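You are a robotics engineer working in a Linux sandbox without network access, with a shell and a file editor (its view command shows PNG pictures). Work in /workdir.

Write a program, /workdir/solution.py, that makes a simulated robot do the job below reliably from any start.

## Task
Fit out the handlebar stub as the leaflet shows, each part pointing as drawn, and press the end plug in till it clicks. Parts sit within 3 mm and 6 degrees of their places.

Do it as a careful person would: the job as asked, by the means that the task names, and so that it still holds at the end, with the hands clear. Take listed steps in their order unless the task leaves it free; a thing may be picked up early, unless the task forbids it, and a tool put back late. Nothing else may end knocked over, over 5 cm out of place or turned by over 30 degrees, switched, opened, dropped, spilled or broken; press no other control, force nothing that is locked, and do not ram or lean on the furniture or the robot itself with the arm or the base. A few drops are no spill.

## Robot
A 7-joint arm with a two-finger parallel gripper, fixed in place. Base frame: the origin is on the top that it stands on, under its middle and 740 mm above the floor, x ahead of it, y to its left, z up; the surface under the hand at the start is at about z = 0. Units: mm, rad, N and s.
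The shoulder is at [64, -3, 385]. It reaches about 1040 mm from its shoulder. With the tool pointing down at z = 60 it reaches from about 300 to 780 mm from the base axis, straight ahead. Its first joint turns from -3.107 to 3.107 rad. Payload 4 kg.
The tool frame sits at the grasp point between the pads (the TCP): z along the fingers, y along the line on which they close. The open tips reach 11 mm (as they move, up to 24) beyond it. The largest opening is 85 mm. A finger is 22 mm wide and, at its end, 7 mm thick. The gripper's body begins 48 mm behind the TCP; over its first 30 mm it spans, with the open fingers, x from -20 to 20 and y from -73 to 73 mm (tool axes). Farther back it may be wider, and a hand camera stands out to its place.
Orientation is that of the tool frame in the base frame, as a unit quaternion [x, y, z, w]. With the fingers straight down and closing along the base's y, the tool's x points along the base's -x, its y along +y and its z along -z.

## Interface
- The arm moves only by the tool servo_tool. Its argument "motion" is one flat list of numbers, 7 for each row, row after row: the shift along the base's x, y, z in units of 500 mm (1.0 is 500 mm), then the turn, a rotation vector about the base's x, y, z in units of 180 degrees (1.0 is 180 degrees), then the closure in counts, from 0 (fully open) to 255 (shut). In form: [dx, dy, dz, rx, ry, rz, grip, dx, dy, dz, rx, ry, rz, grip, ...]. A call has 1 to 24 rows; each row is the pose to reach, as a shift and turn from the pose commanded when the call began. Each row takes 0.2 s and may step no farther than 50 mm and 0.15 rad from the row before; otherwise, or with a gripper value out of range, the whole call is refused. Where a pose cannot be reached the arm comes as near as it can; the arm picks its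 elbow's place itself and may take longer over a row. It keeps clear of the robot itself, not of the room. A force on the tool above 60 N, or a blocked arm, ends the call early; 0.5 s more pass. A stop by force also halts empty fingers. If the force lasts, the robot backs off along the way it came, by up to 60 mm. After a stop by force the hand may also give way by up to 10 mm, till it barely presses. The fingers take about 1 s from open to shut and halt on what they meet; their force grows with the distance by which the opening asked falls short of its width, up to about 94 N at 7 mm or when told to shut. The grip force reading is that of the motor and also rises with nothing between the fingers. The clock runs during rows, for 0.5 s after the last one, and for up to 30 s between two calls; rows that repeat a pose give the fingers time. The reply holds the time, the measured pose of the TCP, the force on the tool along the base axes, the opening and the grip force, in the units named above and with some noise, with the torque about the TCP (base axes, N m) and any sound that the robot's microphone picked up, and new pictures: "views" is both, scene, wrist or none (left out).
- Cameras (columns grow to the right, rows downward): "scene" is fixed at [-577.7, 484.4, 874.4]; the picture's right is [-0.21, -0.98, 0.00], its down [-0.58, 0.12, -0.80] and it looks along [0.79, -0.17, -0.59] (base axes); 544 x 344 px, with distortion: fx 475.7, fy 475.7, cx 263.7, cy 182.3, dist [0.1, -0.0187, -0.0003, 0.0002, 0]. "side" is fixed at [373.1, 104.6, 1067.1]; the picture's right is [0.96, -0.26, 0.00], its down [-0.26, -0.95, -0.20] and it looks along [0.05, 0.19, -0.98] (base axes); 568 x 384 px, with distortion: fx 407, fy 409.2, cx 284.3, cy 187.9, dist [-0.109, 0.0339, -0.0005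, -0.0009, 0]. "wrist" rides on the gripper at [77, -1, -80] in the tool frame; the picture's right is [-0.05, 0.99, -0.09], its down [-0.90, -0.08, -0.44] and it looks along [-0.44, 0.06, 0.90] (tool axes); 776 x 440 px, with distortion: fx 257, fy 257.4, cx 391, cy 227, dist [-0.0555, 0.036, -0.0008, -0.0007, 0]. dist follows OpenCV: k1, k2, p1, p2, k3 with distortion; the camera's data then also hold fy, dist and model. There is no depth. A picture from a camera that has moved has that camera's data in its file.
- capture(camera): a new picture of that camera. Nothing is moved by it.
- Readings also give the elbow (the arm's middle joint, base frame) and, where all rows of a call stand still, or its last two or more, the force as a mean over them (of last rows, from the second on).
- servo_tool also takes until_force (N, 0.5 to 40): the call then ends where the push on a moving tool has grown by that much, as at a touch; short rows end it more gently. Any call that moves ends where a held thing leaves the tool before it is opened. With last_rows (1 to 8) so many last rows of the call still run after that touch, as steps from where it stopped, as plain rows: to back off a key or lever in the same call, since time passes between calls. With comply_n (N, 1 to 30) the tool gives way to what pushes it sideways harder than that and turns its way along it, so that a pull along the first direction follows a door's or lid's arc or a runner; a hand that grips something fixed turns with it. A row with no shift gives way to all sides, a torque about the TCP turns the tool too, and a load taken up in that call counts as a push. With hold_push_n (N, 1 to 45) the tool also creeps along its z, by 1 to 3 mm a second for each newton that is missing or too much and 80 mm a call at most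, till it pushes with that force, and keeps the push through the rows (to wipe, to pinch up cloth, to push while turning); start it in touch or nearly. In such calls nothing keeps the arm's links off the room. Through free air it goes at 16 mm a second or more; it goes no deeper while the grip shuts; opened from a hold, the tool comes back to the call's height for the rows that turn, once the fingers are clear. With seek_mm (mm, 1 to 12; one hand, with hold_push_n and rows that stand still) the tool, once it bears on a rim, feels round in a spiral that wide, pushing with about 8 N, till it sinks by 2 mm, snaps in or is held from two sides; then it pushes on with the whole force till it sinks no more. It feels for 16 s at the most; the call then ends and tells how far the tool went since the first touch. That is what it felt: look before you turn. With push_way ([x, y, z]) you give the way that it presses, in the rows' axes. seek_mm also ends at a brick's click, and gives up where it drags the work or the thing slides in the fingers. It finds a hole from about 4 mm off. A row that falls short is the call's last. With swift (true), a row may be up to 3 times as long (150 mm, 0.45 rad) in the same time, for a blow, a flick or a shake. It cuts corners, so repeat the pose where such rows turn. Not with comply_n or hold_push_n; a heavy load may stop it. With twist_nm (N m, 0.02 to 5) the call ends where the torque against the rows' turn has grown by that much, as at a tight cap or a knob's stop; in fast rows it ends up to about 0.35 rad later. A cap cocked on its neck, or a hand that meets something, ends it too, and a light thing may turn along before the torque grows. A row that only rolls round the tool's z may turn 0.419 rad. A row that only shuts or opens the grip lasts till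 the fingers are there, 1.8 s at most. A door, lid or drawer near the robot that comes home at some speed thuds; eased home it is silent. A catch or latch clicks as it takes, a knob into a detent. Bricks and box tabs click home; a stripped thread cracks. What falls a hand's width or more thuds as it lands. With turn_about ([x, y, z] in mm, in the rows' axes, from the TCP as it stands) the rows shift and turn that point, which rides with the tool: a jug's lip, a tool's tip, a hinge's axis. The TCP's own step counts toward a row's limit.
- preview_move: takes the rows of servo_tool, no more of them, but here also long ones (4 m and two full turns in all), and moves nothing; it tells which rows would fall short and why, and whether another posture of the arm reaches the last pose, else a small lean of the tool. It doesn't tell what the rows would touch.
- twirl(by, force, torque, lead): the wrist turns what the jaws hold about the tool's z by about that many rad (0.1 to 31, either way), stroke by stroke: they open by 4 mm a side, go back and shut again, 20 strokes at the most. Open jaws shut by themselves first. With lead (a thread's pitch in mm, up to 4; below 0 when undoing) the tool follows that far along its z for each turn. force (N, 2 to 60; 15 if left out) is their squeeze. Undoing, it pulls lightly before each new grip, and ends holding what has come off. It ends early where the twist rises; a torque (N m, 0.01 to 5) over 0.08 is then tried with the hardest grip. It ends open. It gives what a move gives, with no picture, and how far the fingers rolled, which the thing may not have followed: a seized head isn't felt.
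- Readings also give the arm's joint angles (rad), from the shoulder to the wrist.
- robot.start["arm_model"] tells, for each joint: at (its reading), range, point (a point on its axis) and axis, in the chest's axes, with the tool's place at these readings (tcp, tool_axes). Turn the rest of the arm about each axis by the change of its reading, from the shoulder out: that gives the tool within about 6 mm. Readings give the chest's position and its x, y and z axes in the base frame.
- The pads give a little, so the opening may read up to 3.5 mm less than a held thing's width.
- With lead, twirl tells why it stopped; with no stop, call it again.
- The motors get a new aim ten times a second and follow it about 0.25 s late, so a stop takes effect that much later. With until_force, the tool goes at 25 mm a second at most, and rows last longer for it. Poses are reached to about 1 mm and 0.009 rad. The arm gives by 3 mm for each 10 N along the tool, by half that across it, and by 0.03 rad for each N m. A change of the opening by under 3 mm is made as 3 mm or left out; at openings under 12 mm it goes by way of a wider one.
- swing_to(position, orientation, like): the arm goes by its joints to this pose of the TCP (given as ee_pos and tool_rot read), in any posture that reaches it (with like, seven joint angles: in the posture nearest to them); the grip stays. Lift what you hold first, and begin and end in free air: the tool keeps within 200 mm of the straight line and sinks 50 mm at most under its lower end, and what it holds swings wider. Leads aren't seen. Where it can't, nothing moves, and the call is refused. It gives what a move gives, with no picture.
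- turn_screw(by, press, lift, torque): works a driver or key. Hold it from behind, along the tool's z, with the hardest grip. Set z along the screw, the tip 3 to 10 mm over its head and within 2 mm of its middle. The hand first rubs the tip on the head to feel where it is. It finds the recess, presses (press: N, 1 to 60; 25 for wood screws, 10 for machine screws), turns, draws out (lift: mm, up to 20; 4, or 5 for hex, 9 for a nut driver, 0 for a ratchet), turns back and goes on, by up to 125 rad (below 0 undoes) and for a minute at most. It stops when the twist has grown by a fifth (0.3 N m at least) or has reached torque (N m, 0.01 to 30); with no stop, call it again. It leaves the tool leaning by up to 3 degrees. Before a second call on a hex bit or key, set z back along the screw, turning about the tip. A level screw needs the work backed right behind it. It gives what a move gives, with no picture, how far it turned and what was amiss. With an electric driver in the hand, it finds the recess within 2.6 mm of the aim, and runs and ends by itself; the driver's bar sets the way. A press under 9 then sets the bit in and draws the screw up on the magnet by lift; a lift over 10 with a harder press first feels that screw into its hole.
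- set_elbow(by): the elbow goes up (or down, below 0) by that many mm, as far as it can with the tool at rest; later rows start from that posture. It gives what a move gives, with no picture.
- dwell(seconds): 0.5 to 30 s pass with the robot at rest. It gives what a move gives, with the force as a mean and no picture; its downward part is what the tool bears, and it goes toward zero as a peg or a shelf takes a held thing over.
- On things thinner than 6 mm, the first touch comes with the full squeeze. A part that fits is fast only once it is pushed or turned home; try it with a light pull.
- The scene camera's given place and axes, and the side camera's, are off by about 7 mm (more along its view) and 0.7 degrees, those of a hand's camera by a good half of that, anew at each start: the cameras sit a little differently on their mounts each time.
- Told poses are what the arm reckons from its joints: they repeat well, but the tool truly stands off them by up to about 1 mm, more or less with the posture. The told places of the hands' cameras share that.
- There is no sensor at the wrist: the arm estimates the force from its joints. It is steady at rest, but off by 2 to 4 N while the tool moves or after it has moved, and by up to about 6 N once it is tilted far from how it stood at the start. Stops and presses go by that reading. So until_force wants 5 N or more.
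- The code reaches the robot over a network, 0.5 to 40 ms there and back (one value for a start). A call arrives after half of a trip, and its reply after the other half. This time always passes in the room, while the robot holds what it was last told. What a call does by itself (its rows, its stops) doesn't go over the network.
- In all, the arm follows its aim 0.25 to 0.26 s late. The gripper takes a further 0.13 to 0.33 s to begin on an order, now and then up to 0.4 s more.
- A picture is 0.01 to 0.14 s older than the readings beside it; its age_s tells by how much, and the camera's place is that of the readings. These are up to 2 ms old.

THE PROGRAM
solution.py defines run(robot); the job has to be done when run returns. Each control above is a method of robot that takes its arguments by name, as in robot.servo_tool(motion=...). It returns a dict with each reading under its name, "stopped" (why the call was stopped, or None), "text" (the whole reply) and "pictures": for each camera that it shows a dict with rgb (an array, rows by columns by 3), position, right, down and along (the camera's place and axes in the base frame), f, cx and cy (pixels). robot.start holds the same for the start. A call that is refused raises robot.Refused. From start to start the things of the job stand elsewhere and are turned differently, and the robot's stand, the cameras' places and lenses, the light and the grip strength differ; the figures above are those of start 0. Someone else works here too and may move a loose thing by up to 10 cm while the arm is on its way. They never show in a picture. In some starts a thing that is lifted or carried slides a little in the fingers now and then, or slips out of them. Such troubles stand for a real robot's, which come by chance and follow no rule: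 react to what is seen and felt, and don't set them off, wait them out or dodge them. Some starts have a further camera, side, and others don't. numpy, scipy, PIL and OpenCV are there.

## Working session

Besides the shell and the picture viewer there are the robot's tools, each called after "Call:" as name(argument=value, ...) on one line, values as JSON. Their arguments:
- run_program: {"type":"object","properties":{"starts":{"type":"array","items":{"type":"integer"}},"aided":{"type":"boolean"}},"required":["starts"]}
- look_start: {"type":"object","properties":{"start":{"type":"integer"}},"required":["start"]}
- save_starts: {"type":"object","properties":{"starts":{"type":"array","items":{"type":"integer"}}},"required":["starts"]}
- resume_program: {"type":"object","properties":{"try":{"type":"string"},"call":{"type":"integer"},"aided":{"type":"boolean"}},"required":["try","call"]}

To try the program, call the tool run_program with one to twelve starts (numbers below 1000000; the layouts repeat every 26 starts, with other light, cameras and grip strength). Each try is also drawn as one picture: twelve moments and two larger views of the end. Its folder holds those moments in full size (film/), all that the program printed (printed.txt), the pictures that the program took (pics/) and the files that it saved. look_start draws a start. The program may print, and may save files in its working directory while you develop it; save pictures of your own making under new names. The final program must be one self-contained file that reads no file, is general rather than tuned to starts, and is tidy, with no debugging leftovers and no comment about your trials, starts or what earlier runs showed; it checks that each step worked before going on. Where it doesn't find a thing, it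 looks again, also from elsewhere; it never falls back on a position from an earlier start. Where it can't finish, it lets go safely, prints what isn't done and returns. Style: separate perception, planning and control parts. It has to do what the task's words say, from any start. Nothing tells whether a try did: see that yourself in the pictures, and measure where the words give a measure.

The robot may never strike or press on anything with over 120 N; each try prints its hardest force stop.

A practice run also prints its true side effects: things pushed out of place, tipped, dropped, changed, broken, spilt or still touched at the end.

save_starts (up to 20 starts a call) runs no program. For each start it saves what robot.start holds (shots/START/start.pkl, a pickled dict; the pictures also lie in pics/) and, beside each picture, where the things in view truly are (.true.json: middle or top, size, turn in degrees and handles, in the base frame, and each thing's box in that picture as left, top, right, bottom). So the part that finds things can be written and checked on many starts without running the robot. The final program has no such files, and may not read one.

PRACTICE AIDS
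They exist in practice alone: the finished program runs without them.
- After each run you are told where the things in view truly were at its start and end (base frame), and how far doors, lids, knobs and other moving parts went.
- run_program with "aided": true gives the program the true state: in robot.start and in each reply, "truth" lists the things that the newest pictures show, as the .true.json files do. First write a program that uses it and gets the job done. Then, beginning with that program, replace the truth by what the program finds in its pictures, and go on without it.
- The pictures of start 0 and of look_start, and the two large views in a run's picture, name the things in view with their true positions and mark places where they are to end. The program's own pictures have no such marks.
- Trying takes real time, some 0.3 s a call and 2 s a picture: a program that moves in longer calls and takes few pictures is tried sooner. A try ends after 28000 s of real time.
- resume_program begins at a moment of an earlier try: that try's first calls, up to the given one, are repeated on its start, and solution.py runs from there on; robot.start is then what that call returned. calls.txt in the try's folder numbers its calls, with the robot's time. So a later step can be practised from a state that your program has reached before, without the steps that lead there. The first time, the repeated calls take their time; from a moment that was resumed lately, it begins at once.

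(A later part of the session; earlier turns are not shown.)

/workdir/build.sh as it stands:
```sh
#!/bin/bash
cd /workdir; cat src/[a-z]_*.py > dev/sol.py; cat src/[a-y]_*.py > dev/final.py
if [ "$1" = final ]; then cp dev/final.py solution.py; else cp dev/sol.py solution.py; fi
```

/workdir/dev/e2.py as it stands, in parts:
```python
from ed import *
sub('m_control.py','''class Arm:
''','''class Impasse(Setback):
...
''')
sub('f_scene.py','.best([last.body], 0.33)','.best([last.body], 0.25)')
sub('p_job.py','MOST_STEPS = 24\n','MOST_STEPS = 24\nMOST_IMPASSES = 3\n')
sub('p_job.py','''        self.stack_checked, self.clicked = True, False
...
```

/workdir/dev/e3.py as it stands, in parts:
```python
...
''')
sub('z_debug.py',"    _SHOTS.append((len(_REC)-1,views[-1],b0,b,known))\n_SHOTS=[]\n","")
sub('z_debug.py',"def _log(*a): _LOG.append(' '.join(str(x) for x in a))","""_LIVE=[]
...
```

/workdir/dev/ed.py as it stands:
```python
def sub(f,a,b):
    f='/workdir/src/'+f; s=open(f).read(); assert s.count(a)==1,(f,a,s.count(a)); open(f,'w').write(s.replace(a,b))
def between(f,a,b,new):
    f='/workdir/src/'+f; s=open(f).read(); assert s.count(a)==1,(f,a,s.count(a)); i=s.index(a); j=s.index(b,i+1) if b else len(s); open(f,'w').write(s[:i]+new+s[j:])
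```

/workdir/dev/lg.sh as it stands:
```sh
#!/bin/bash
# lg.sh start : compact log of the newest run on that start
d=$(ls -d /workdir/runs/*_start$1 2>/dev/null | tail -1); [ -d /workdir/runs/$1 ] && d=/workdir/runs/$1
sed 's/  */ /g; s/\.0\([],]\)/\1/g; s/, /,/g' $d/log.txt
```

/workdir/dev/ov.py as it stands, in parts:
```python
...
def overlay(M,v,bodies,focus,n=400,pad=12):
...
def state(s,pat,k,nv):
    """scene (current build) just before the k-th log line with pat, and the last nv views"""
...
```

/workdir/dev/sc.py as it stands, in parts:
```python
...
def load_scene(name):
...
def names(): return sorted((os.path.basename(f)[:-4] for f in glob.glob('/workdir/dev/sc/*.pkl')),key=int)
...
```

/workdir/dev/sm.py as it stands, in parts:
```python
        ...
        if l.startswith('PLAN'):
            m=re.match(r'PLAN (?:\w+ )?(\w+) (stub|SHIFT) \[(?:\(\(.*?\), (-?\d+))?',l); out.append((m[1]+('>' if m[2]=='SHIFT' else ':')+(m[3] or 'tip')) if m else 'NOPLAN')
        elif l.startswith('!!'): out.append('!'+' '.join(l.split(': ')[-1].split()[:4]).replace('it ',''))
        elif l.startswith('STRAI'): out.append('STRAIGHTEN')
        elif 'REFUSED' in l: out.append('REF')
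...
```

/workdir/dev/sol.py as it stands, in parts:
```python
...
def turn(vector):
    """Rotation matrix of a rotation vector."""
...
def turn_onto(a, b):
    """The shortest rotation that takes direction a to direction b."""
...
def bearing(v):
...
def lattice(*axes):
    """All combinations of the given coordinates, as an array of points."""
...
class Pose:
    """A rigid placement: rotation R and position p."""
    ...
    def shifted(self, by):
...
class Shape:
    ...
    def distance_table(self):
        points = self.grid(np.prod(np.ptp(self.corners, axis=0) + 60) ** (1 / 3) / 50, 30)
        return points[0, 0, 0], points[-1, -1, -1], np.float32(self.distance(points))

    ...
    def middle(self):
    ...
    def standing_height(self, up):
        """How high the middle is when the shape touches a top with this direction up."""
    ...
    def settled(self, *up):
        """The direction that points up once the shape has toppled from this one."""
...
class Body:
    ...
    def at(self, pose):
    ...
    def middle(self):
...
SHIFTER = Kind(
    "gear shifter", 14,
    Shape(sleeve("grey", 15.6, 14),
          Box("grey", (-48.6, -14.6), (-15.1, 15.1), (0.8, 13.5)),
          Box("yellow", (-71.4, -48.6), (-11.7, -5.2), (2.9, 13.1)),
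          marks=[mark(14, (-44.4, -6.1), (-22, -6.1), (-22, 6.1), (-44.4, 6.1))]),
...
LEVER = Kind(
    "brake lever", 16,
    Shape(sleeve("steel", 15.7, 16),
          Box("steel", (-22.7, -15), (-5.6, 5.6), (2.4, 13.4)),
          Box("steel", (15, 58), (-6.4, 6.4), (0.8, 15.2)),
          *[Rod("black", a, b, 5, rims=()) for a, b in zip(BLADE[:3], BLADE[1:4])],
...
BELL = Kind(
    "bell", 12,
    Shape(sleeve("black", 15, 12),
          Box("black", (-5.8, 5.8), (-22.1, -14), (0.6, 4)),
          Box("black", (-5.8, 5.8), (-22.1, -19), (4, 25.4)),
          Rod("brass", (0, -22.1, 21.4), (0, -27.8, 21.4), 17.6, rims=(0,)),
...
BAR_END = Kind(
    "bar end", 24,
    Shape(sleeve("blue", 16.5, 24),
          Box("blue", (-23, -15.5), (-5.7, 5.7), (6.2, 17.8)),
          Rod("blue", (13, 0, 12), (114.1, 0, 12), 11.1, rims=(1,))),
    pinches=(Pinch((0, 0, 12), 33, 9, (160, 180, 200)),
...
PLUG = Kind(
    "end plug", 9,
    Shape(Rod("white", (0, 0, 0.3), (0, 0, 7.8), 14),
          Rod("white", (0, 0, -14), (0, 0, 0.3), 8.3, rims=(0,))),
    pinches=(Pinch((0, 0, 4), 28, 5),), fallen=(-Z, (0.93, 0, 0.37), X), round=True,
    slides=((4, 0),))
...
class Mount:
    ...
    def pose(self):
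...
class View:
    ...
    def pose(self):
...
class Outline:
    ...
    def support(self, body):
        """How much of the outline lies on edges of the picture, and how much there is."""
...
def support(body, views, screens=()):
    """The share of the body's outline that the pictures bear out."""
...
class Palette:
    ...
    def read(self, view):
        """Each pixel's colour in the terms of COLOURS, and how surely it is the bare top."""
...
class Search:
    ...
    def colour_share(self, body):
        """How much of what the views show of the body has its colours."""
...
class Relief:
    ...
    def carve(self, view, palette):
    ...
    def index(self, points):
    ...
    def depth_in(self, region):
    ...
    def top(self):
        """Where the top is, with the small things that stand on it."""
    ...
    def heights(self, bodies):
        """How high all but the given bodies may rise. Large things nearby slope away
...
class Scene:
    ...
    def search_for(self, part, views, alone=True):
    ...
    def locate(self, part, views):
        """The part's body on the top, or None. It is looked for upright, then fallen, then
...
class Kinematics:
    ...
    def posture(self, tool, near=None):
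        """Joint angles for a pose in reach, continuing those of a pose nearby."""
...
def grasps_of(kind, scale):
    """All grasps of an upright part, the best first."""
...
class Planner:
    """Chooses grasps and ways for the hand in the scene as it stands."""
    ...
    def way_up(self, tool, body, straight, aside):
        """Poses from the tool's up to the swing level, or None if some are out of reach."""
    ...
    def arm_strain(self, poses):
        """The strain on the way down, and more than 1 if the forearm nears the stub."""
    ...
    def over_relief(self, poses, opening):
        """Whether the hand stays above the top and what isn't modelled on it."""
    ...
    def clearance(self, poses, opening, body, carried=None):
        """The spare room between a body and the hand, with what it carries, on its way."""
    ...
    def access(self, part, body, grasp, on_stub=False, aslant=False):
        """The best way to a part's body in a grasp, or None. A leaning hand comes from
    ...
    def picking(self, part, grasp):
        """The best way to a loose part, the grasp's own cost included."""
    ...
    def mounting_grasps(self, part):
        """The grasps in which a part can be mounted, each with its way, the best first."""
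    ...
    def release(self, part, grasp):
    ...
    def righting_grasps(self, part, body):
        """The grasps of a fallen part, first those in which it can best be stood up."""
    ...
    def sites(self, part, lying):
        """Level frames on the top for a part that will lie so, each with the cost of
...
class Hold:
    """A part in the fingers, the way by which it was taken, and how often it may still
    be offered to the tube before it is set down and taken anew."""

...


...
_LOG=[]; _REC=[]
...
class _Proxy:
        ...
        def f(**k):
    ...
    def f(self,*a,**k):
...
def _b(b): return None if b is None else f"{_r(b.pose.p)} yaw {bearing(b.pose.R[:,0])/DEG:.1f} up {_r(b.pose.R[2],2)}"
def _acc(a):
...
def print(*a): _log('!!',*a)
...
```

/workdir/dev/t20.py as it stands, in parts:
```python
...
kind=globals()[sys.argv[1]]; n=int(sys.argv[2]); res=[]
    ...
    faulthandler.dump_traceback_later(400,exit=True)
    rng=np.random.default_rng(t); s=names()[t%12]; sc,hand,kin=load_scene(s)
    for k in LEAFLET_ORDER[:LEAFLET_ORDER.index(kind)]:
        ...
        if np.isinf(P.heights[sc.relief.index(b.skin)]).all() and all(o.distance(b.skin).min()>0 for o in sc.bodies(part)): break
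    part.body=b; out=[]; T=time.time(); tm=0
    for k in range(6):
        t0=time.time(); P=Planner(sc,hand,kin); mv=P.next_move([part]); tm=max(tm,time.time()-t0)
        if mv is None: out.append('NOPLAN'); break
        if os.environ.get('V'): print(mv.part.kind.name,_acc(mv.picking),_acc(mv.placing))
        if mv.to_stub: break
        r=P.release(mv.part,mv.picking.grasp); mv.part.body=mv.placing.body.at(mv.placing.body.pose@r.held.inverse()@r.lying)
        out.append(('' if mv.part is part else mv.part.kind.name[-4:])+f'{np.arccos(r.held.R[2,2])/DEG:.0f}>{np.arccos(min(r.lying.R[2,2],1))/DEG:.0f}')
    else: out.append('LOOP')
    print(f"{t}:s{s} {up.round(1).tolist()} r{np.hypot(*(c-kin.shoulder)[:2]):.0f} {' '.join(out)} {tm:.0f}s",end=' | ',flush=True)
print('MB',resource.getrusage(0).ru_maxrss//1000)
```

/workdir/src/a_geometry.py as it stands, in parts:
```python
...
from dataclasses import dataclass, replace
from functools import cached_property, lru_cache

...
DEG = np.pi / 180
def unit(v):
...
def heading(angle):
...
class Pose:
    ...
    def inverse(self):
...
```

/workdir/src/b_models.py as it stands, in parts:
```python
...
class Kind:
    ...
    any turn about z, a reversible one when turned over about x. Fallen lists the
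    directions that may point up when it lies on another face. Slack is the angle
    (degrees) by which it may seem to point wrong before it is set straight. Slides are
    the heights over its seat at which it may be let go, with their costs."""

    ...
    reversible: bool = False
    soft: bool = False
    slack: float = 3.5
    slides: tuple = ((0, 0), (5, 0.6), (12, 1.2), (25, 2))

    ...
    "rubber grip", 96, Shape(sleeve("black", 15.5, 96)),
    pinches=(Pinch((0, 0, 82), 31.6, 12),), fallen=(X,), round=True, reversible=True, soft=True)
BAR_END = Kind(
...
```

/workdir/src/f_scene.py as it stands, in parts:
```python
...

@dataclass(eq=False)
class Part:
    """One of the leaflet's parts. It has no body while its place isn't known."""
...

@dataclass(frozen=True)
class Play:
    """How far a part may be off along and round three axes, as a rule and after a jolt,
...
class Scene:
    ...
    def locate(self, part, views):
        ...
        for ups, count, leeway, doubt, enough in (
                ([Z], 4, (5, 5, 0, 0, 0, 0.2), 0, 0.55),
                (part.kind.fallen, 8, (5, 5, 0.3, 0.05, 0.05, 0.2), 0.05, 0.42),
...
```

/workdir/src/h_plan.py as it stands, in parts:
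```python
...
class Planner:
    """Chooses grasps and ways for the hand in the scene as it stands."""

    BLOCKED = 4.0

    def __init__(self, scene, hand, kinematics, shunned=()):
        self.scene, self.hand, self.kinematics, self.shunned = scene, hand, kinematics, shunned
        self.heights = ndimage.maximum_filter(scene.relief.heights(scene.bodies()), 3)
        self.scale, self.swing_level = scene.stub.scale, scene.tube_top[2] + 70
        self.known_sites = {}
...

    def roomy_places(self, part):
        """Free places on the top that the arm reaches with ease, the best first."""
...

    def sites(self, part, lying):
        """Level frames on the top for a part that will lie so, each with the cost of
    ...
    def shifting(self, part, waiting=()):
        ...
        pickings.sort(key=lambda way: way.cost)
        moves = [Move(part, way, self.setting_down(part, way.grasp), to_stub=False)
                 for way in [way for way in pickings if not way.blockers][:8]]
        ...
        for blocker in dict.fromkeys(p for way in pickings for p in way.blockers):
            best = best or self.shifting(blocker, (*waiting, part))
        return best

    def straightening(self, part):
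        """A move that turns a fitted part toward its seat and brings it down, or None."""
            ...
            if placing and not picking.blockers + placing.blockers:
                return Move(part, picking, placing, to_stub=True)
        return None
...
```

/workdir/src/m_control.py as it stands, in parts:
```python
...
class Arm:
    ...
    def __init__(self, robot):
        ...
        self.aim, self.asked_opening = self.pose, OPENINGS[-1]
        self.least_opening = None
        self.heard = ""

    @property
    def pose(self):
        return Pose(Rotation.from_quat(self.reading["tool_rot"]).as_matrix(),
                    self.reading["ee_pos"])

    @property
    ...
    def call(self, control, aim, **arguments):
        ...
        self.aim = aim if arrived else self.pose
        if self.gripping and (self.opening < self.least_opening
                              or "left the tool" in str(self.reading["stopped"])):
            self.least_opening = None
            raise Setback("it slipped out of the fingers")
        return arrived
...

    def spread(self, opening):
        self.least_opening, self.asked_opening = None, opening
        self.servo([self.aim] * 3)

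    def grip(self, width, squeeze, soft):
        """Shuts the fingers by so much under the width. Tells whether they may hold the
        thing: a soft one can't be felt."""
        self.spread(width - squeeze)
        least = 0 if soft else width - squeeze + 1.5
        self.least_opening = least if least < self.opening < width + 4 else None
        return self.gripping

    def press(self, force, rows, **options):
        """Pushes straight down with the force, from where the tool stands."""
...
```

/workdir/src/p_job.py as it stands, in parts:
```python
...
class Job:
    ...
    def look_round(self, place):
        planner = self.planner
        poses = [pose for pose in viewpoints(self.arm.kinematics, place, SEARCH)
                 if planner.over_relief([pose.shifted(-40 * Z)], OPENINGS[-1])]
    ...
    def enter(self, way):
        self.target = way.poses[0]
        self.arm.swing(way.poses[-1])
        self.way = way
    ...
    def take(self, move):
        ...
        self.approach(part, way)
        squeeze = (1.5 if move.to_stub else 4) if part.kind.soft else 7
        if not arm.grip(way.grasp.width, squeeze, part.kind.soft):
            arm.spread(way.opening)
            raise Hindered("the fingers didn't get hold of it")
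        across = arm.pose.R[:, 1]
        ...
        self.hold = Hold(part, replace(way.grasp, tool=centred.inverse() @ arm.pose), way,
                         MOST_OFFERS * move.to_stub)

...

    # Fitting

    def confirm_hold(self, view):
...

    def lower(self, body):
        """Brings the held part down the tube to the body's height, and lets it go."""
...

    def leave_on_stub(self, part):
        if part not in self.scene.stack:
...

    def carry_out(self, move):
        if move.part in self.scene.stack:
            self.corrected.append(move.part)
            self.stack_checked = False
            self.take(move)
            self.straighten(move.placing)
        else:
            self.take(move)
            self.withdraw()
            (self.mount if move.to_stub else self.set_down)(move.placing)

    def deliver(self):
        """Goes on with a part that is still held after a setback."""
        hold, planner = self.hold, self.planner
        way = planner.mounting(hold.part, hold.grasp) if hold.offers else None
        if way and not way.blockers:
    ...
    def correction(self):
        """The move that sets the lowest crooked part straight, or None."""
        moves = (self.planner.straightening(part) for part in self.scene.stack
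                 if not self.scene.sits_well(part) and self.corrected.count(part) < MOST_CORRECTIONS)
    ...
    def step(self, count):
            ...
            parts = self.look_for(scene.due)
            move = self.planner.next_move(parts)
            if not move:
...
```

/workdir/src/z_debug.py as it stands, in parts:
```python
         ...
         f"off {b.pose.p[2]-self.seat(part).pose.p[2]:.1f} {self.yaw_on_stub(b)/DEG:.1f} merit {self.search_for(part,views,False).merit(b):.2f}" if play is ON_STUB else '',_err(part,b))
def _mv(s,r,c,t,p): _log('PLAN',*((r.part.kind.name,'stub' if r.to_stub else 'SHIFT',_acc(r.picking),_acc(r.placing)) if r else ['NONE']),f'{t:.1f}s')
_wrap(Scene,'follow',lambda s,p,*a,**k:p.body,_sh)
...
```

```bash
cd /workdir/dev && cat > t22.py <<'E'
"""t22.py start pattern k : merits of a part's rests at a locate call"""
from ov import *
N,sc,V=state(sys.argv[1],'locate '+sys.argv[2],int(sys.argv[3]),4); ims=[]
p=([q for q in sc.missing if q.kind.name==sys.argv[2]] or [q for q in sc.parts if q.kind.name==sys.argv[2]])[0]
for v in V: sc.relief.carve(v,sc.palette)
b=sc.locate(p,V); print(N._LOG[-1]); S=sc.search_for(p,V)
T=[t for t in V[-1].truth or [] if t['name'].endswith(sys.argv[2])]; print(T)
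if b: print(S.colour_share(b),N.support(b,V,S.known))
foc=b.corners if b else np.array(T[0]['centre'])+N.lattice(*[(-30,30)]*3).reshape(-1,3)
cv2.imwrite('/workdir/v/a.jpg',np.hstack([overlay(N,v,[(b,S.known)] if b else [],foc,380,10) for v in V])[...,::-1])
E
python t22.py 1 "bar end" 2
```

```text
    locate bar end [630.6, 44.4, -6.9] yaw 104.2 up [-0.0, -0.0, 1.0] 0.6 0.8s  | err [0.2, 0.3, -2.6] yaw 0.2 tilt 0/90
[{'name': 'blue bar end', 'centre': [619.0, 90.0, 8.0], 'size': [142.0, 34.0, 25.0], 'yaw': 104.0, 'tilt': 90, 'foot_top_z': [-12.0, 29.0]}]
0.7195170814188168 0.5058797923042893
```

View /workdir/v/a.jpg

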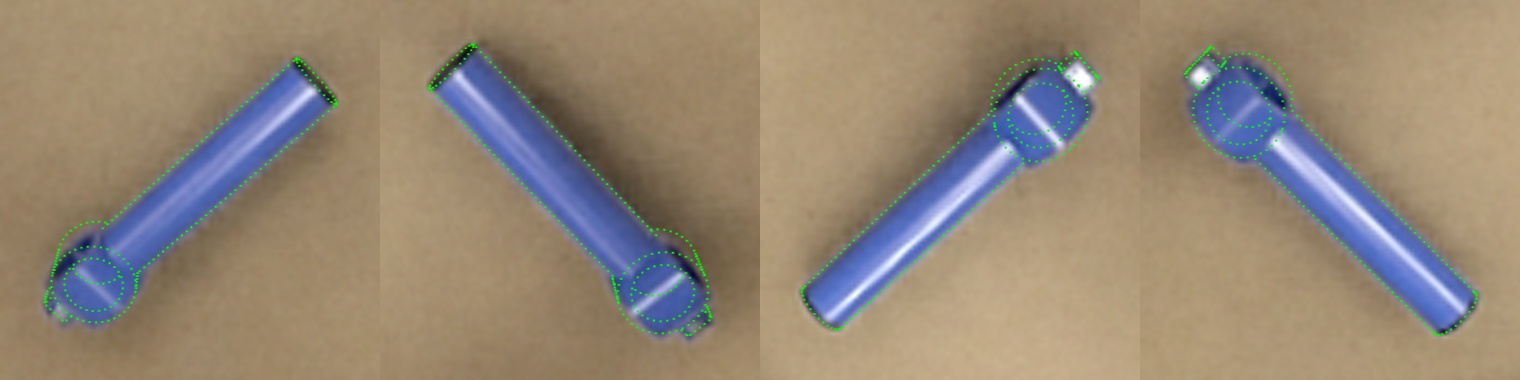

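```bash
cd /workdir/dev; ./lg.sh 5 | grep "PLAN\|!!\|locate\|follow hand" | sed -n '9,200p' | cut -c1-175 | sed 's/gear //; s/ follow hand/ H/; s/in the fingers//; s/open [0-9]* //g'
```

```text
PLAN shifter stub [((-34,0,7),25,180,0) n3 c0.50 at [697,319,-6] tilt 0] [((-34,0,7),25,180,0) n2 c0.20 at [346,261,17] tilt 0] 2.1s
!! Step 1,shifter: it slipped out of the fingers.
 locate shifter [688.6,354.2,-5.8] yaw 114.6 up [-0,-0,1] 0.62 0.5s | err [1.2,2.2,-0.6] yaw 0.6 tilt 0/0
PLAN shifter SHIFT [((-34,0,7),0,180,0) n3 c0.00 at [689,354,-6] tilt 0] [((-34,0,7),0,180,0) n2 c0.00 at [563,75,-6] tilt 0] 4.1s
 H shifter d [-0.1,0.2,-0.2] rot [0,-0.1,-0] sup 0.50>0.54 | err [2.9,-2.2,-0.2] yaw 0.1 tilt 0/0
PLAN shifter SHIFT [((-34,0,7),0,180,0) n2 c0.00 at [563,74,-4] tilt 0] [((-34,0,7),0,180,0) n2 c0.00 at [563,75,-6] tilt 0] 4.2s
 H shifter d [-0.1,0,-0.1] rot [0,-0,-0] sup 0.53>0.54 | err [3.5,-2.5,0.6] yaw 0.1 tilt 0/0
PLAN shifter SHIFT [((-34,0,7),0,180,0) n2 c0.00 at [563,75,-4] tilt 0] [((-34,0,7),0,180,0) n2 c0.00 at [563,75,-6] tilt 0] 4.2s
 H shifter d [-0,-0.1,-0] rot [0,0,-0] sup 0.53>0.54 | err [2.9,-1.9,1.3] yaw 0.2 tilt 0/0
PLAN shifter SHIFT [((-34,0,7),0,180,0) n2 c0.00 at [563,75,-4] tilt 0] [((-34,0,7),0,180,0) n2 c0.00 at [563,75,-6] tilt 0] 4.0s
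 H shifter d [-0,0.1,0] rot [0,0,-0] sup 0.54>0.54 | err [3,-3.1,0.7] yaw -0.2 tilt 0/0
PLAN shifter SHIFT [((-34,0,7),0,180,0) n2 c0.00 at [562,75,-4] tilt 0] [((-34,0,7),0,180,0) n2 c0.00 at [563,75,-6] tilt 0] 4.1s
!! Step 1,shifter: it slipped out of the fingers.
 locate shifter [572.8,108.5,-5.8] yaw 71.2 up [-0,-0,1] 0.62 0.5s | err [2.4,-0.9,-0.6] yaw -0.8 tilt 0/0
PLAN shifter stub [((-34,0,7),25,180,0) n2 c0.50 at [573,109,-6] tilt 0] [((-34,0,7),25,180,0) n2 c0.20 at [346,261,17] tilt 0] 1.7s
 H shifter d [2.7,-0,3.8] rot [-0.1,3.6,0.2] sup 0.24>0.50 | err [-1.1,-0.7,1.3] yaw 0.1 tilt 3/2
!! Step 1,shifter: it slid .
 H shifter d [-0,0,-0] rot [-0,-0,0] sup 0.48>0.49 | err [-1.8,0.2,1] yaw -0.4 tilt 0/1
 H shifter d [3.8,0.2,3.4] rot [-1.1,5,1] sup 0.27>0.51 | err [-2.4,0,-0] yaw -0.8 tilt 5/3
!! Step 1,shifter: it slid .
 H shifter d [0.1,-0.1,0.1] rot [-0,0,-0] sup 0.48>0.49 | err [-2.2,-0.2,0.4] yaw -0.5 tilt 0/2
 H shifter d [-0.1,-0.1,-0] rot [-0,0,-0] sup 0.49>0.50 | err [-2.6,0.1,0.2] yaw -0.5 tilt 0/2
 H shifter d [0,-0,0] rot [0,-0.1,0] sup 0.48>0.48 | err [-2.5,-0.2,1.1] yaw -0.9 tilt 2/5
!! Step 1,shifter: it stuck on the tube.
 H shifter d [-0.1,0,-0.1] rot [0,-0.1,0] sup 0.47>0.47 | err [-3,-0,0.2] yaw -0.7 tilt 0/3
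 H shifter d [-0.1,0.1,-0.1] rot [0,-0.1,0] sup 0.46>0.48 | err [-2.9,-0.1,0.8] yaw -0.7 tilt 0/3
 H shifter d [-0.1,-0.1,-0.1] rot [-0,-0.1,-0] sup 0.45>0.47 | err [-2.6,-0.5,0.5] yaw -0.6 tilt 2/5
!! Step 1,shifter: it stuck on the tube.
 H shifter d [-0,0,-0] rot [0,-0.1,0] sup 0.46>0.47 | err [-2.2,-0.1,1.2] yaw -0.8 tilt 0/3
 H shifter d [0,-0,0] rot [0,-0.1,-0] sup 0.47>0.48 | err [-2,0.2,0.4] yaw -0.9 tilt 0/3
 H shifter d [-0,-0,-0] rot [0,-0.1,-0] sup 0.47>0.47 | err [-2.2,-0.6,0.8] yaw -0.3 tilt 1/4
!! Step 1,shifter: it stuck on the tube.
 H shifter d [-0.1,-0,-0] rot [-0,-0.1,-0] sup 0.44>0.45 | err [1,-2.6,0.3] yaw -1.0 tilt 0/3
PLAN shifter stub [((-34,0,7),25,180,0) n2 c0.50 at [573,65,-3] tilt 0] [((-34,0,7),25,180,0) n2 c0.20 at [346,261,17] tilt 0] 1.7s
 H shifter d [0,-0,0.1] rot [-0,0.1,0] sup 0.48>0.48 | err [-0.2,-0.7,1.1] yaw 0.2 tilt 0/0
 H shifter d [-0.1,-0.1,-0] rot [-0,0,-0] sup 0.47>0.48 | err [-1,0.2,1.2] yaw 0.2 tilt 0/0
 H shifter d [0,-0,0] rot [0,0.1,0] sup 0.48>0.48 | err [-1,0,0.9] yaw -0.4 tilt 0/0
PLAN brake lever stub [((53,0,90),-20,180,0) n2 c0.29 at [330,331,-6] tilt 0] [((53,0,90),-20,180,0) n2 c0.24 at [346,261,31] tilt 0] 0.3s
 H brake lever d [0.1,-0.2,-0] rot [0.1,0,0] sup 0.58>0.59 | err [-0.2,1.2,-0.4] yaw 0.3 tilt 0/0
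 H brake lever d [0,0.3,-0] rot [-0.1,0,0] sup 0.58>0.60 | err [-0.1,0.6,-0.3] yaw 0.2 tilt 0/0
 H brake lever d [0.1,-0.2,-0] rot [0.1,0,0] sup 0.61>0.62 | err [-0.4,1.3,-0.1] yaw 0.3 tilt 0/0
PLAN bell stub [((0,0,6),45,90,0) n2 c0.90 at [615,196,-6] tilt 0] [((0,0,6),45,90,0) n2 c0.20 at [346,261,47] tilt 0] 2.3s
 H bell d [-0,-0.7,-0] rot [-6.3,4.7,-8.3] sup 0.27>0.55 | err [0.6,-1.4,-1.2] yaw -0.3 tilt 4/5
!! Step 3,bell: it slid .
 H bell d [-0,0,-0] rot [-0,-0,0] sup 0.62>0.62 | err [1.5,-1.8,-1.2] yaw -0.0 tilt 5/6
 locate bell [550,118.3,-5.8] yaw 29.8 up [-0,-0,1] 0.49 0.8s | err [1.7,0.5,-0.7] yaw -0.2 tilt 0/0
PLAN bell stub [((0,0,6),45,90,0) n2 c1.18 at [550,118,-6] tilt 0] [((0,0,6),45,90,0) n2 c0.20 at [346,261,47] tilt 0] 2.5s
!! Step 3,bell: things aren't where they were.
 locate bell [516.6,198.4,-5.8] yaw 36.4 up [-0,-0,1] 0.45 0.7s | err [1.5,0.2,-0.7] yaw 0.4 tilt 0/0
PLAN bell stub [((0,-25,21.4),30,270,0) n2 c1.40 at [517,198,-6] tilt 0] [((0,-25,21.4),30,270,0) n2 c0.20 at [346,261,47] tilt 0] 2.6s
!! Step 3,bell: it slipped out of the fingers.
 locate bell [802.4,207,12.1] yaw 64.7 up [-1,-0.03,-0.01] 0.51 0.8s | err [-0.7,0.6,-2.5] yaw -142.3 tilt 91/68
PLAN NONE 5.4s
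!! Step 3,bell: the hand has no way to it.
 locate bell [807.1,211.4,11.6] yaw -177.0 up [-1,-0,0.04] 0.5 0.8s | err [2.4,1.7,-2.3] yaw -24.0 tilt 87/68
PLAN NONE 5.0s
!! Step 3,bell: the hand has no way to it.
 locate bell [804.7,208.7,9.6] yaw 179.9 up [-0.99,-0.01,0.15] 0.53 0.8s | err [1.3,0.9,-2.3] yaw -27.1 tilt 82/68
PLAN NONE 3.6s
!! Step 3,bell: the hand has no way to it.
!! Stopped: too many tries failed.
!! Not done: the bell isn't fitted; the lock ring isn't fitted; the rubber grip isn't fitted; the lock ring isn't fitted; the bar end isn't fitted; the end plug isn't fitted.
```

```bash
cd /workdir/dev && cat > t23.py <<'E'
from ov import *
N,sc,V=state(5,'PLAN gear shifter SHIFT',3,1)
P=N.Planner(sc,sc.hand,sc.kin); p=sc.parts[0]; print(N._b(p.body),p.upright,sc.level)
for g,w in P.mounting_grasps(p)[:5]:
    k=P.picking(p,g); print(N._acc(w),[b.kind.name for b in w.blockers],k and N._acc(k),k and [b.kind.name for b in k.blockers])
print([(round(c,2),f.p.round(),round(N.bearing(f.R[:,0])/N.DEG)) for c,f in P.sites(p,N.Pose())[:6]])
print([(q.kind.name,q.body and q.body.middle.round()) for q in sc.parts])
E
python t23.py; python t22.py 5 bell 4
```

```text
[562.9, 74.7, -3.9] yaw 60.0 up [0.0, -0.0, 1.0] True -5.6636077194521635
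[((-34, 0, 7), 25, 180, 0) open 41 n2 c0.20 at [346.0, 261.0, 17.0] tilt 0] [] None None
[((-34, 0, 7), 30, 180, 0) open 41 n2 c0.20 at [346.0, 261.0, 17.0] tilt 0] [] None None
[((-34, 0, 7), 35, 180, 0) open 41 n2 c0.20 at [346.0, 261.0, 17.0] tilt 0] [] None None
[((-34, 0, 7), 40, 180, 0) open 41 n2 c1.03 at [346.0, 261.0, 22.0] tilt 0] [] None None
[((-34, 0, 7), 45, 180, 0) open 41 n2 c2.20 at [346.0, 261.0, 42.0] tilt 0] [] None None
[(np.float64(0.0), array([550.,  51.,  -6.]), 30), (np.float64(0.0), array([550.,  51.,  -6.]), 150), (np.float64(0.0), array([550.,  51.,  -6.]), -150), (np.float64(0.0), array([550.,  51.,  -6.]), -120), (np.float64(0.0), array([550.,  51.,  -6.]), -90), (np.float64(0.0), array([550.,  51.,  -6.]), -60)]
[('gear shifter', array([550.,  51.,   3.])), ('brake lever', array([359., 323.,  19.])), ('bell', array([621., 219.,  13.])), ('lock ring', array([487., 313.,  -1.])), ('rubber grip', array([175., 218.,  43.])), ('lock ring', array([567., 268.,  -1.])), ('bar end', array([330.,  69.,   6.])), ('end plug', array([509., 364.,   9.]))]
    locate bell [802.4, 207.0, 12.1] yaw 64.7 up [-1.0, -0.03, -0.01] 0.51 0.7s  | err [-0.7, 0.6, -2.5] yaw -142.3 tilt 91/68
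[{'name': 'brass bell', 'centre': [784.0, 220.0, 15.0], 'size': [37.0, 57.0, 41.0], 'yaw': -153.0, 'tilt': 68, 'foot_top_z': [-15.0, 44.0]}]
0.7533706649454054 0.34698042997193224
```

View /workdir/v/a.jpg

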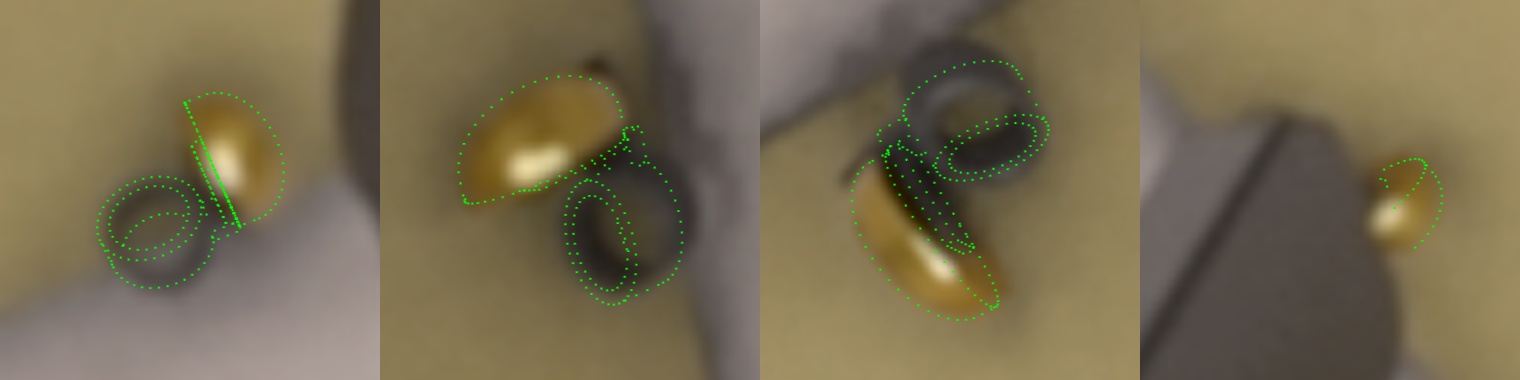

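```bash
cd /workdir/dev && cat > t23.py <<'E'
from ov import *
N,sc,V=state(5,'PLAN gear shifter SHIFT',3,1)
P=N.Planner(sc,sc.hand,sc.kin); p=sc.parts[0]
g,w=P.mounting_grasps(p)[0]
for dz,dy in ((0,0),(-1.7,0),(0,-1),(0,1),(0,-5),(0,5)):
    b=p.body.at(p.body.pose.shifted(dz*N.Z)@N.Pose(N.turn(N.Z*dy*N.DEG))); tool=b.pose@g.tool; poses=P.way_up(tool,b,60,0*N.Z)
    print(P.arm_strain(poses),P.clearance([tool,tool],g.width+4,b),P.over_relief(poses,50),P.clearance(poses,50,b),P.access(p,b,g) is not None, sc.kin.posture(poses[-1]).round(2),sc.kin.posture(tool).round(2))
gg=N.grasps_of(p.kind,sc.stub.scale)[0]
print([(round(c,2),round(N.bearing(f.R[:,0])/N.DEG)) for c,f in P.sites(p,P.release(p,gg).lying)[:12]])
print([(g.family[0].centre,g.family[1:]) for g,w in P.mounting_grasps(p)])
E
python t23.py
```

```text
0 1.6332524 False 8.617469 False [-0.18  0.42  0.    1.79 -0.56  0.85 -1.56] [-0.18  1.01  0.    1.92 -1.44  0.41 -0.52]
0 1.6332524 False 8.6173725 False [-0.18  0.42  0.    1.79 -0.56  0.85 -1.56] [-0.18  1.01  0.    1.92 -1.45  0.41 -0.51]
0 1.6332524 True 8.6179 True [-0.17  0.41  0.    1.8  -0.56  0.84 -1.58] [-0.17  1.    0.    1.93 -1.48  0.41 -0.5 ]
0 1.6332524 False 8.6170435 False [-0.18  0.42  0.    1.78 -0.56  0.86 -1.54] [-0.18  1.01  0.    1.91 -1.41  0.42 -0.54]
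0 1.6332524 True 8.619667 True [-0.16  0.39  0.    1.84 -0.57  0.79 -1.64] [-0.16  1.    0.    1.96 -1.63  0.39 -0.42]
0 1.6332524 False 8.615392 False [-0.19  0.45  0.    1.75 -0.55  0.91 -1.49] [-0.19  1.01  0.    1.87 -1.27  0.45 -0.6 ]
[(np.float64(0.0), 30), (np.float64(0.0), 60), (np.float64(0.0), 150), (np.float64(0.0), 180), (np.float64(0.0), -150), (np.float64(0.0), -120), (np.float64(0.0), -90), (np.float64(0.0), -60), (np.float64(0.0), -30), (np.float64(0.1), 0), (np.float64(0.1), 120), (np.float64(0.1), 150)]
[((-34, 0, 7), (25, 180, 0)), ((-34, 0, 7), (30, 180, 0)), ((-34, 0, 7), (35, 180, 0)), ((-34, 0, 7), (40, 180, 0)), ((-34, 0, 7), (45, 180, 0))]
```

```bash
cd /workdir/dev && cat > e4.py <<'E'
from ed import *
# control: holding is felt by the grip force
sub('m_control.py','''        self.least_opening = None
        self.heard = ""
''','''        self.gripping, self.heard = False, ""
''')
sub('m_control.py','''    @property
    def gripping(self):
        return self.least_opening is not None

''','')
sub('m_control.py','''        if self.gripping and (self.opening < self.least_opening
                              or "left the tool" in str(self.reading["stopped"])):
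            self.least_opening = None
''','''        if self.gripping and (self.reading["grip_force"] < 1.5
                              or "left the tool" in str(self.reading["stopped"])):
            self.gripping = False
''')
between('m_control.py','    def spread(self','    def press(self','''    def spread(self, opening):
        self.gripping, self.asked_opening = False, opening
        self.servo([self.aim] * 3)

    def grip(self, width, squeeze):
        """Shuts the fingers by so much under the width. Tells whether they hold the thing."""
        self.spread(width - squeeze)
        self.gripping = self.reading["grip_force"] > 3 and self.opening < width + 4
        return self.gripping

''')
sub('b_models.py','    soft: bool = False\n','    squeeze: float = 7\n')
sub('b_models.py','reversible=True, soft=True','reversible=True, squeeze=4.5')
sub('b_models.py','''another face. Slack is the angle
    (degrees) by which it may seem to point wrong before it is set straight. Slides are
    the heights over its seat at which it may be let go, with their costs."""''','''another face. The fingers shut by the
    squeeze under its width. Slack is the angle (degrees) by which it may seem to point
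    wrong before it is set straight. Slides are the heights over its seat at which it
    may be let go, with their costs."""''')
sub('p_job.py','''        squeeze = (1.5 if move.to_stub else 4) if part.kind.soft else 7
        if not arm.grip(way.grasp.width, squeeze, part.kind.soft):
            arm.spread(way.opening)
''','''        if not arm.grip(way.grasp.width, part.kind.squeeze):
            arm.spread(way.opening)
            if part not in self.scene.stack:
                self.scene.forget(part)
''')
sub('p_job.py','MOST_OFFERS * move.to_stub','MOST_OFFERS * (move.purpose is Purpose.MOUNT)')
sub('p_job.py','''    # Fitting
''','''    def drag(self, way):
        """Draws the held part over the top to where the way begins."""
        self.way = way
        self.arm.feel([self.arm.aim.shifted(2 * Z), way.poses[0].shifted(2 * Z)])
        self.scene.forget(self.let_go())

    # Fitting
''')
between('p_job.py','    def lower(self','    def leave_on_stub','''    def uncock(self):
        """Frees a part that jams on the tube, by raising the side on which it is held."""
        arm, bore = self.arm, self.track_held().body.pose.p
        arm.trace([arm.pose.turned(turn(unit(np.cross(arm.pose.p - bore, Z)) * 2 * DEG), bore)], 3)

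    def lower(self, body):
        """Brings the held part down the tube to the body's height, and lets it go."""
        arm = self.arm
        for _ in range(4):
            end = arm.height + body.pose.p[2] - self.track_held().body.pose.p[2]
            if arm.height < end + 4 or not self.sink_to(end + 3, 12) or arm.height < end + 20:
                self.sink_to(end - 0.5, 6, 0.5)
                self.leave_on_stub(self.let_go())
                return
            self.uncock()
        self.hold.offers = 0
        raise Setback("it stuck on the tube")

''')
between('p_job.py','    def carry_out(self','    def deliver','''    def carry_out(self, move):
        if move.purpose is Purpose.STRAIGHTEN:
            self.corrected.append(move.part)
            self.stack_checked = False
        self.take(move)
        {Purpose.MOUNT: self.mount, Purpose.SHIFT: self.set_down, Purpose.DRAG: self.drag,
         Purpose.STRAIGHTEN: self.straighten}[move.purpose](move.placing)

''')
sub('p_job.py','''        self.target = way.poses[0]
''','''        self.withdraw()
        self.target = way.poses[0]
''')
# planning
sub('a_geometry.py','from functools','from enum import Enum\nfrom functools')
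between('h_plan.py','@dataclass\nclass Move','    @property\n    def cost','''Purpose = Enum("Purpose", "MOUNT SHIFT DRAG STRAIGHTEN")


@dataclass
class Move:
    """Which part to take next, how to take it and how to put it on the stub or the top."""

    purpose: Purpose
    part: Part
    picking: Access
    placing: Access

''')
sub('h_plan.py','Move(part, way, self.setting_down(part, way.grasp), to_stub=False)','Move(Purpose.SHIFT, part, way, self.setting_down(part, way.grasp))')
sub('h_plan.py','return Move(part, picking, placing, to_stub=True)','return Move(Purpose.STRAIGHTEN, part, picking, placing)')
sub('h_plan.py','Move(part, picking, placing, to_stub=True)','Move(Purpose.MOUNT, part, picking, placing)')
sub('h_plan.py','''@dataclass(frozen=True)
class Release''','''def rough_grasps(body):
    """Grasps from all sides that are good enough to draw a body over the top."""
    floor = body.corners[:, 2].min()
    for spot, lean in lattice((0, -0.7, 0.7), sorted(LEANS[::2], key=abs)).reshape(-1, 2):
        for centre in [body.point(solid.ball[0]) for solid in body.shape.solids if solid.ball[1] > 12]:
            for yaw in ALL_YAWS:
                depth = min(centre[2] - floor - 0.8, 8)
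                tool = pinching_pose(centre, 30, depth, yaw, lean * DEG, spot)
                x, y, z = tool.local(body.skin).T
                between = y[(np.abs(x) < PAD_WIDTH / 2 + 1) & (z < finger_reach(30) + 1)]
                if len(between) and 8 < np.ptp(between) < 65:
                    tool = tool @ Pose(p=(between.min() + between.max()) / 2 * Y)
                    yield Grasp(body.pose.inverse() @ tool, np.ptp(between))


@dataclass(frozen=True)
class Release''')
sub('h_plan.py','''    """Chooses grasps and ways for the hand in the scene as it stands."""
''','''    """Chooses grasps and ways for the hand in the scene as it stands. A tight planner
    keeps no margin from the things that aren't modelled."""
''')
sub('h_plan.py','shunned=()):','shunned=(), tight=False):')
sub('h_plan.py','''        self.heights = ndimage.maximum_filter(scene.relief.heights(scene.bodies()), 3)
''','''        margin = ndimage.minimum_filter if tight else ndimage.maximum_filter
        self.heights = margin(scene.relief.heights(scene.bodies()), 3)
''')
between('h_plan.py','    def roomy_places','    def sites','''    def handiness(self, part):
        """How free and easy to reach each place on the top is; 0 where there is no room."""
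        scene, relief = self.scene, self.scene.relief
        free = np.isinf(self.heights)
        for body in scene.bodies(part) + [scene.seat(p) for p in scene.parts] + [ROBOT_STAND]:
            free[relief.index(body.skin)] = False
        radius = np.linalg.norm((relief.places - self.kinematics.shoulder)[..., :2], axis=2)
        room = relief.depth_in(free & relief.nearby)
        return (200 + np.minimum(room, 110 + room / 5) - np.abs(radius - 510) / 4) * (room > 35)

    def roomy_places(self, part):
        """Other places on the top for a part, the handiest first."""
        places, score = self.scene.relief.places, self.handiness(part)
        score[np.linalg.norm((places - part.body.middle)[..., :2], axis=2) < 30] = 0
        peaks = (score == ndimage.maximum_filter(score, 11)) & (score > 0)
        return [(x, y, self.scene.level) for x, y, _ in places[peaks][np.argsort(-score[peaks])[:5]]]

''')
sub('h_plan.py','''    def straightening(self''','''    def dragging(self, part):
        """A move that draws a part out of a spot where it can't be taken, or None."""
        body, others = part.body, self.scene.bodies(part)
        shifts = np.array([0 * Z] + [far * heading(yaw) for far in (60, 120) for yaw in ALL_YAWS[::2]])
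        scores = self.handiness(part)[self.scene.relief.index(body.middle + shifts)]
        shifts = [shifts[i] for i in np.argsort(-scores) if scores[i] > scores[0] + 10]
        for picking in (self.access(part, body, grasp) for grasp in rough_grasps(body) if shifts):
            for shift in shifts if picking and not picking.blockers else ():
                track = [picking.poses[0].shifted(share * shift) for share in np.linspace(0, 1, 4)]
                if self.over_relief(track, picking.opening) and all(
                        self.clearance(track, picking.grasp.width, other, body) > 0 for other in others):
                    placing = self.access(part, body.at(body.pose.shifted(shift)), picking.grasp)
                    if placing and not placing.blockers:
                        return Move(Purpose.DRAG, part, picking, placing)
        return None

    def straightening(self''')
sub('h_plan.py','''            best = best or self.shifting(blocker, (*waiting, part))
        return best
''','''            best = best or self.shifting(blocker, (*waiting, part))
        return best or self.dragging(part)
''')
sub('p_job.py','''    @property
    def planner(self):
        return Planner(self.scene, self.hand, self.arm.kinematics, self.shunned)''','''    def planner(self, tight=False):
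        return Planner(self.scene, self.hand, self.arm.kinematics, self.shunned, tight)''')
sub('p_job.py','planner = self.planner\n','planner = self.planner()\n')
sub('p_job.py','self.hold, self.planner\n','self.hold, self.planner()\n')
sub('p_job.py','self.planner.straightening','self.planner().straightening')
sub('p_job.py','self.planner.next_move(parts)','self.planner().next_move(parts) or self.planner(tight=True).next_move(parts)')
sub('f_scene.py','([Z], 4, (5, 5, 0, 0, 0, 0.2), 0, 0.55)','([Z], 4, (5, 5, 0, 0, 0, 0.2), 0, 1)')
sub('z_debug.py',"'stub' if r.to_stub else 'SHIFT'","{'MOUNT':'stub','STRAIGHTEN':'stub'}.get(r.purpose.name,r.purpose.name)")
E
python e4.py; cd ..; ./build.sh; cd dev; head -20 ../src/a_geometry.py
sed -i "s/mv.to_stub/(mv.purpose is Purpose.MOUNT)/" t11.py t20.py
python - <<'E'
s=open('/workdir/dev/t20.py').read()
s=s.replace("    part.body=b; out","""    if t%2:
        H=ndimage.minimum_filter(sc.relief.heights(sc.bodies()),3); d=2*heading(rng.uniform(0,7))
        for i in range(200):
            n=b.at(b.pose.shifted(d))
            if not(np.isinf(H[sc.relief.index(n.skin)]).all() and all(o.distance(n.skin).min()>0 for o in sc.bodies(part))): break
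            b=n
        c=b.middle
    sc.relief.free[sc.relief.index(part.body.skin)]=True
    part.body=b; out""")
s=s.replace("mv=P.next_move([part]);","mv=P.next_move([part]) or out.append('T') or Planner(sc,hand,kin,(),True).next_move([part]);")
s=s.replace("        r=P.release","        if mv.purpose is Purpose.DRAG: mv.part.body=mv.placing.body; out.append('drag'); continue\n        r=P.release")
s=s.replace("{up.round(1).tolist()}","{'xyz'[abs(up).argmax()]}{'-' if up.min()<-0.7 else ''}").replace("s=names()[t%12]","s=names()[t//2%12]").replace("out.append('NOPLAN')","out.append(f'NOPLAN{c[:2].round()}')")
open('/workdir/dev/t20.py','w').write(s)
s=open('/workdir/dev/sm.py').read()
s=s.replace("(stub|SHIFT)","(stub|SHIFT|DRAG)").replace("('>' if m[2]=='SHIFT' else ':')","{'SHIFT':'>','DRAG':' DRAG ','stub':':'}[m[2]]")
s=s.replace("        elif l.startswith('STRAI')","        elif l.startswith('MB'): out.append(l)\n        elif l.startswith('STRAI')").replace("split()[:4]","split()[:3]")
open('/workdir/dev/sm.py','w').write(s)
E
export OMP_NUM_THREADS=1 OPENBLAS_NUM_THREADS=1; (timeout 560 python t20.py BELL 24 > /tmp/a.txt 2>&1 &  timeout 560 python t20.py RING 24 > /tmp/b.txt 2>&1; wait); cat /tmp/a.txt; echo; cat /tmp/b.txt
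```

```text
"""Fits out the handlebar stub: shifter, brake lever, bell, lock ring, grip,
lock ring, bar end and end plug, each pointing as the leaflet draws it.

Sections: geometry, models, perception, planning, control, the job.
Lengths are in mm and angles in rad, in the robot's base frame.
"""
from dataclasses import dataclass, replace
from enum import Enum
from functools import cached_property, lru_cache

import cv2
import numpy as np
from scipy import ndimage
from scipy.spatial.transform import Rotation

# =============================================================================
# Geometry
# =============================================================================

X, Y, Z = np.eye(3)
0:s0 x- r445 30>0 10s | 1:s0 z- r492 plug0>0 55>0 16s | 2:s1 x- r558 50>43 T NOPLAN[459. 389.] 4s | 3:s1 x- r678 35>0 0>0 6s | 4:s3 x r470 55>43 15>0 8s | 5:s3 x r594 50>43 15>0 10s | 6:s4 z- r542 30>0 8s | 7:s4 x- r478 45>43 15>0 6s | /workdir/dev/sol.py:2366: RuntimeWarning: invalid value encountered in arccos
  d=((f[0].centre,)+f[1:]) if f and isinstance(f[0],Pinch) else f"{_r(g.tool((0,0,14)),0)} w{g.width:.0f} lean {np.arccos(-R[2,2])/DEG*np.sign(-R[2,0]):.0f}"
8:s5 x r512 55>43 15>0 6s | 9:s5 z- r663 35>0 7s | 10:s7 x r310 grip0>0 45>43 T NOPLAN[ 189. -281.] 5s | 11:s7 z r335 drag 24s | 12:s9 x r622 55>43 T NOPLAN[648. 203.] 6s | 13:s9 x- r522 50>43 T NOPLAN[528. 230.] 6s | 14:s12 z r520 0>0 5s | 15:s12 x- r602 35>0 0>0 7s | 16:s13 z- r986 T NOPLAN[459. 902.] 5s | 17:s13 x r505 35>0 0>0 7s | 18:s17 x- r682 35>0 7s | 19:s17 z- r691 30>0 7s | 20:s25 x- r581 55>43 T NOPLAN[575. 270.] 4s | 21:s25 z r471 5>0 5s | 22:s36 x r672 45>43 15>0 6s | 23:s36 z r667 drag 6s | MB 1319

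0:s0 x r501 30>0 19s | 1:s0 z r154  8s | 2:s1 x r579 30>0 17s | 3:s1 x r591 drag 30>0 21s | 4:s3 x r466 30>0 18s | 5:s3 x r425 30>0 18s | 6:s4 z r662  9s | 7:s4 x r490 55>0 26s | 8:s5 x r414 30>0 20s | 9:s5 z r566 plug0>0 15s | 10:s7 x r452 30>0 19s | 11:s7 z r542 T 17s | 12:s9 x r826 35>0 17s | 13:s9 x r395 35>0 16s | 14:s12 z r535 0>0 18s | 15:s12 x r562 grip0>0 drag 35>0 17s | 16:s13 x r817 drag 60>0 17s | 17:s13 x r189 T NOPLAN[ 45. 189.] 18s | 18:s17 x r567 35>0 15s | 19:s17 x r626 45>0 18s | 20:s25 x r492 30>0 16s | 21:s25 z r438  11s | 
```

```bash
cd /workdir/dev && python - <<'E'
from ed import *
sub('a_geometry.py','return points[0, 0, 0], points[-1, -1, -1], np','return points[0, 0, 0].copy(), points[-1, -1, -1].copy(), np')
sub('z_debug.py','np.arccos(-R[2,2])','np.arccos(min(1,-R[2,2]))')
E
cd ..; ./build.sh; cd dev; V=1 python t20.py BELL 1 2 | cut -c1-250; python - <<'E'
from sol import *
import collections
for k in (SHIFTER,LEVER,BELL,BAR_END,PLUG):
    U=unit(np.random.default_rng(0).normal(size=(200,3)))
    print(k.name,collections.Counter(tuple((k.shape.settled(*u).round(1)+0).tolist()) for u in U).most_common(9))
E
```

```text
bell [[-17.0, 0.0, 6.0] w11 lean -20 open 29 n2 c4.45 at [451.0, 360.0, 9.0] tilt 90] [[-17.0, 0.0, 6.0] w11 lean 40 open 29 n2 c4.00 at [567.0, 7.0, 5.0] tilt 50]
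2:s1 x- r558 50>43 T NOPLAN[459. 389.] 7s | MB 159
```

```bash
cd /workdir/dev && python - <<'E'
from sc import *
from builtins import print
import collections
for k in (SHIFTER,LEVER,BELL,BAR_END,PLUG):
    U=unit(np.random.default_rng(0).normal(size=(200,3)))
    print(k.name,collections.Counter(tuple((k.shape.settled(*u).round(1)+0).tolist()) for u in U).most_common(9))
sc,hand,kin=load_scene('1'); P=Planner(sc,hand,kin); part=sc.parts[2]
up=BELL.shape.settled(-0.77,0,0.64); print(up)
R=turn_onto(up,Z); c=np.array([567,7,sc.level+0.3+BELL.shape.standing_height(up)*sc.stub.scale]); part.body=part.body.at(Pose(R,c-R@BELL.shape.middle*sc.stub.scale))
G=P.righting_grasps(part,part.body)
for g in G[:40:4]:
    t=part.body.pose@g.tool; print(np.round(g.family),round(g.width),round(g.cost,2),round(P.clearance([t,t],g.width+4,part.body),1),P.picking(part,g) is not None)
E
```

```text
gear shifter [((0.0, 0.0, -1.0), 69), ((0.0, 0.0, 1.0), 63), ((0.0, 1.0, 0.0), 31), ((0.0, -1.0, 0.0), 23), ((0.0, -0.9, 0.4), 1), ((0.0, 0.7, 0.7), 1), ((0.0, -0.9, -0.4), 1), ((0.0, -0.3, 0.9), 1), ((0.0, 1.0, -0.1), 1)]
brake lever [((-0.2, 1.0, 0.0), 73), ((-0.2, -1.0, 0.0), 68), ((0.0, 0.0, 1.0), 18), ((-1.0, 0.0, 0.1), 7), ((0.8, 0.0, -0.6), 3), ((0.8, 0.0, -0.7), 2), ((0.1, 1.0, -0.2), 2), ((0.7, -0.2, -0.6), 2), ((0.7, -0.1, -0.6), 2)]
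bell [((0.0, 0.0, 1.0), 21), ((0.6, 0.3, 0.7), 20), ((-0.6, 0.3, 0.7), 18), ((-1.0, 0.0, 0.1), 17), ((1.0, 0.0, 0.1), 13), ((0.0, 0.4, 0.9), 13), ((0.1, -0.6, -0.8), 11), ((-0.1, -0.6, -0.8), 9), ((-1.0, -0.1, 0.0), 6)]
bar end [((0.0, 0.0, -1.0), 42), ((0.0, 0.0, 1.0), 38), ((0.0, 1.0, 0.0), 30), ((0.0, -1.0, 0.0), 24), ((-0.1, 0.8, -0.6), 6), ((-0.1, -0.8, -0.6), 3), ((0.0, -0.2, 1.0), 3), ((-0.1, 0.5, -0.9), 3), ((-0.1, -1.0, 0.2), 2)]
end plug [((0.0, 0.0, -1.0), 51), ((0.7, -0.6, 0.4), 12), ((0.0, 0.0, 1.0), 8), ((-0.9, 0.4, 0.4), 8), ((0.7, 0.6, 0.4), 7), ((0.9, 0.4, 0.4), 7), ((-0.4, -0.9, 0.4), 7), ((-0.9, -0.4, 0.4), 6), ((-0.9, -0.1, 0.4), 6)]
[-0.60289355  0.30698769  0.73639523]
[569.   4.  12. -90.] 36 0.51 -0.1 False
[569.   4.  12. -90.] 36 0.61 -0.1 False
[569.   4.  12. -90.] 36 0.69 -0.1 False
[569.   4.  12. -90.] 36 0.78 -0.1 False
[569.   4.  12. -90.] 36 0.93 -0.1 False
[569.   4.  12.  90.] 36 1.07 -0.1 False
[562.  34.   8. -90.] 31 1.23 -5.3 False
[562.  34.   8.  90.] 31 1.28 -5.3 False
[562.  34.   8.  90.] 31 1.33 -5.3 False
[562.  34.   8.  90.] 31 1.41 -5.4 False
```

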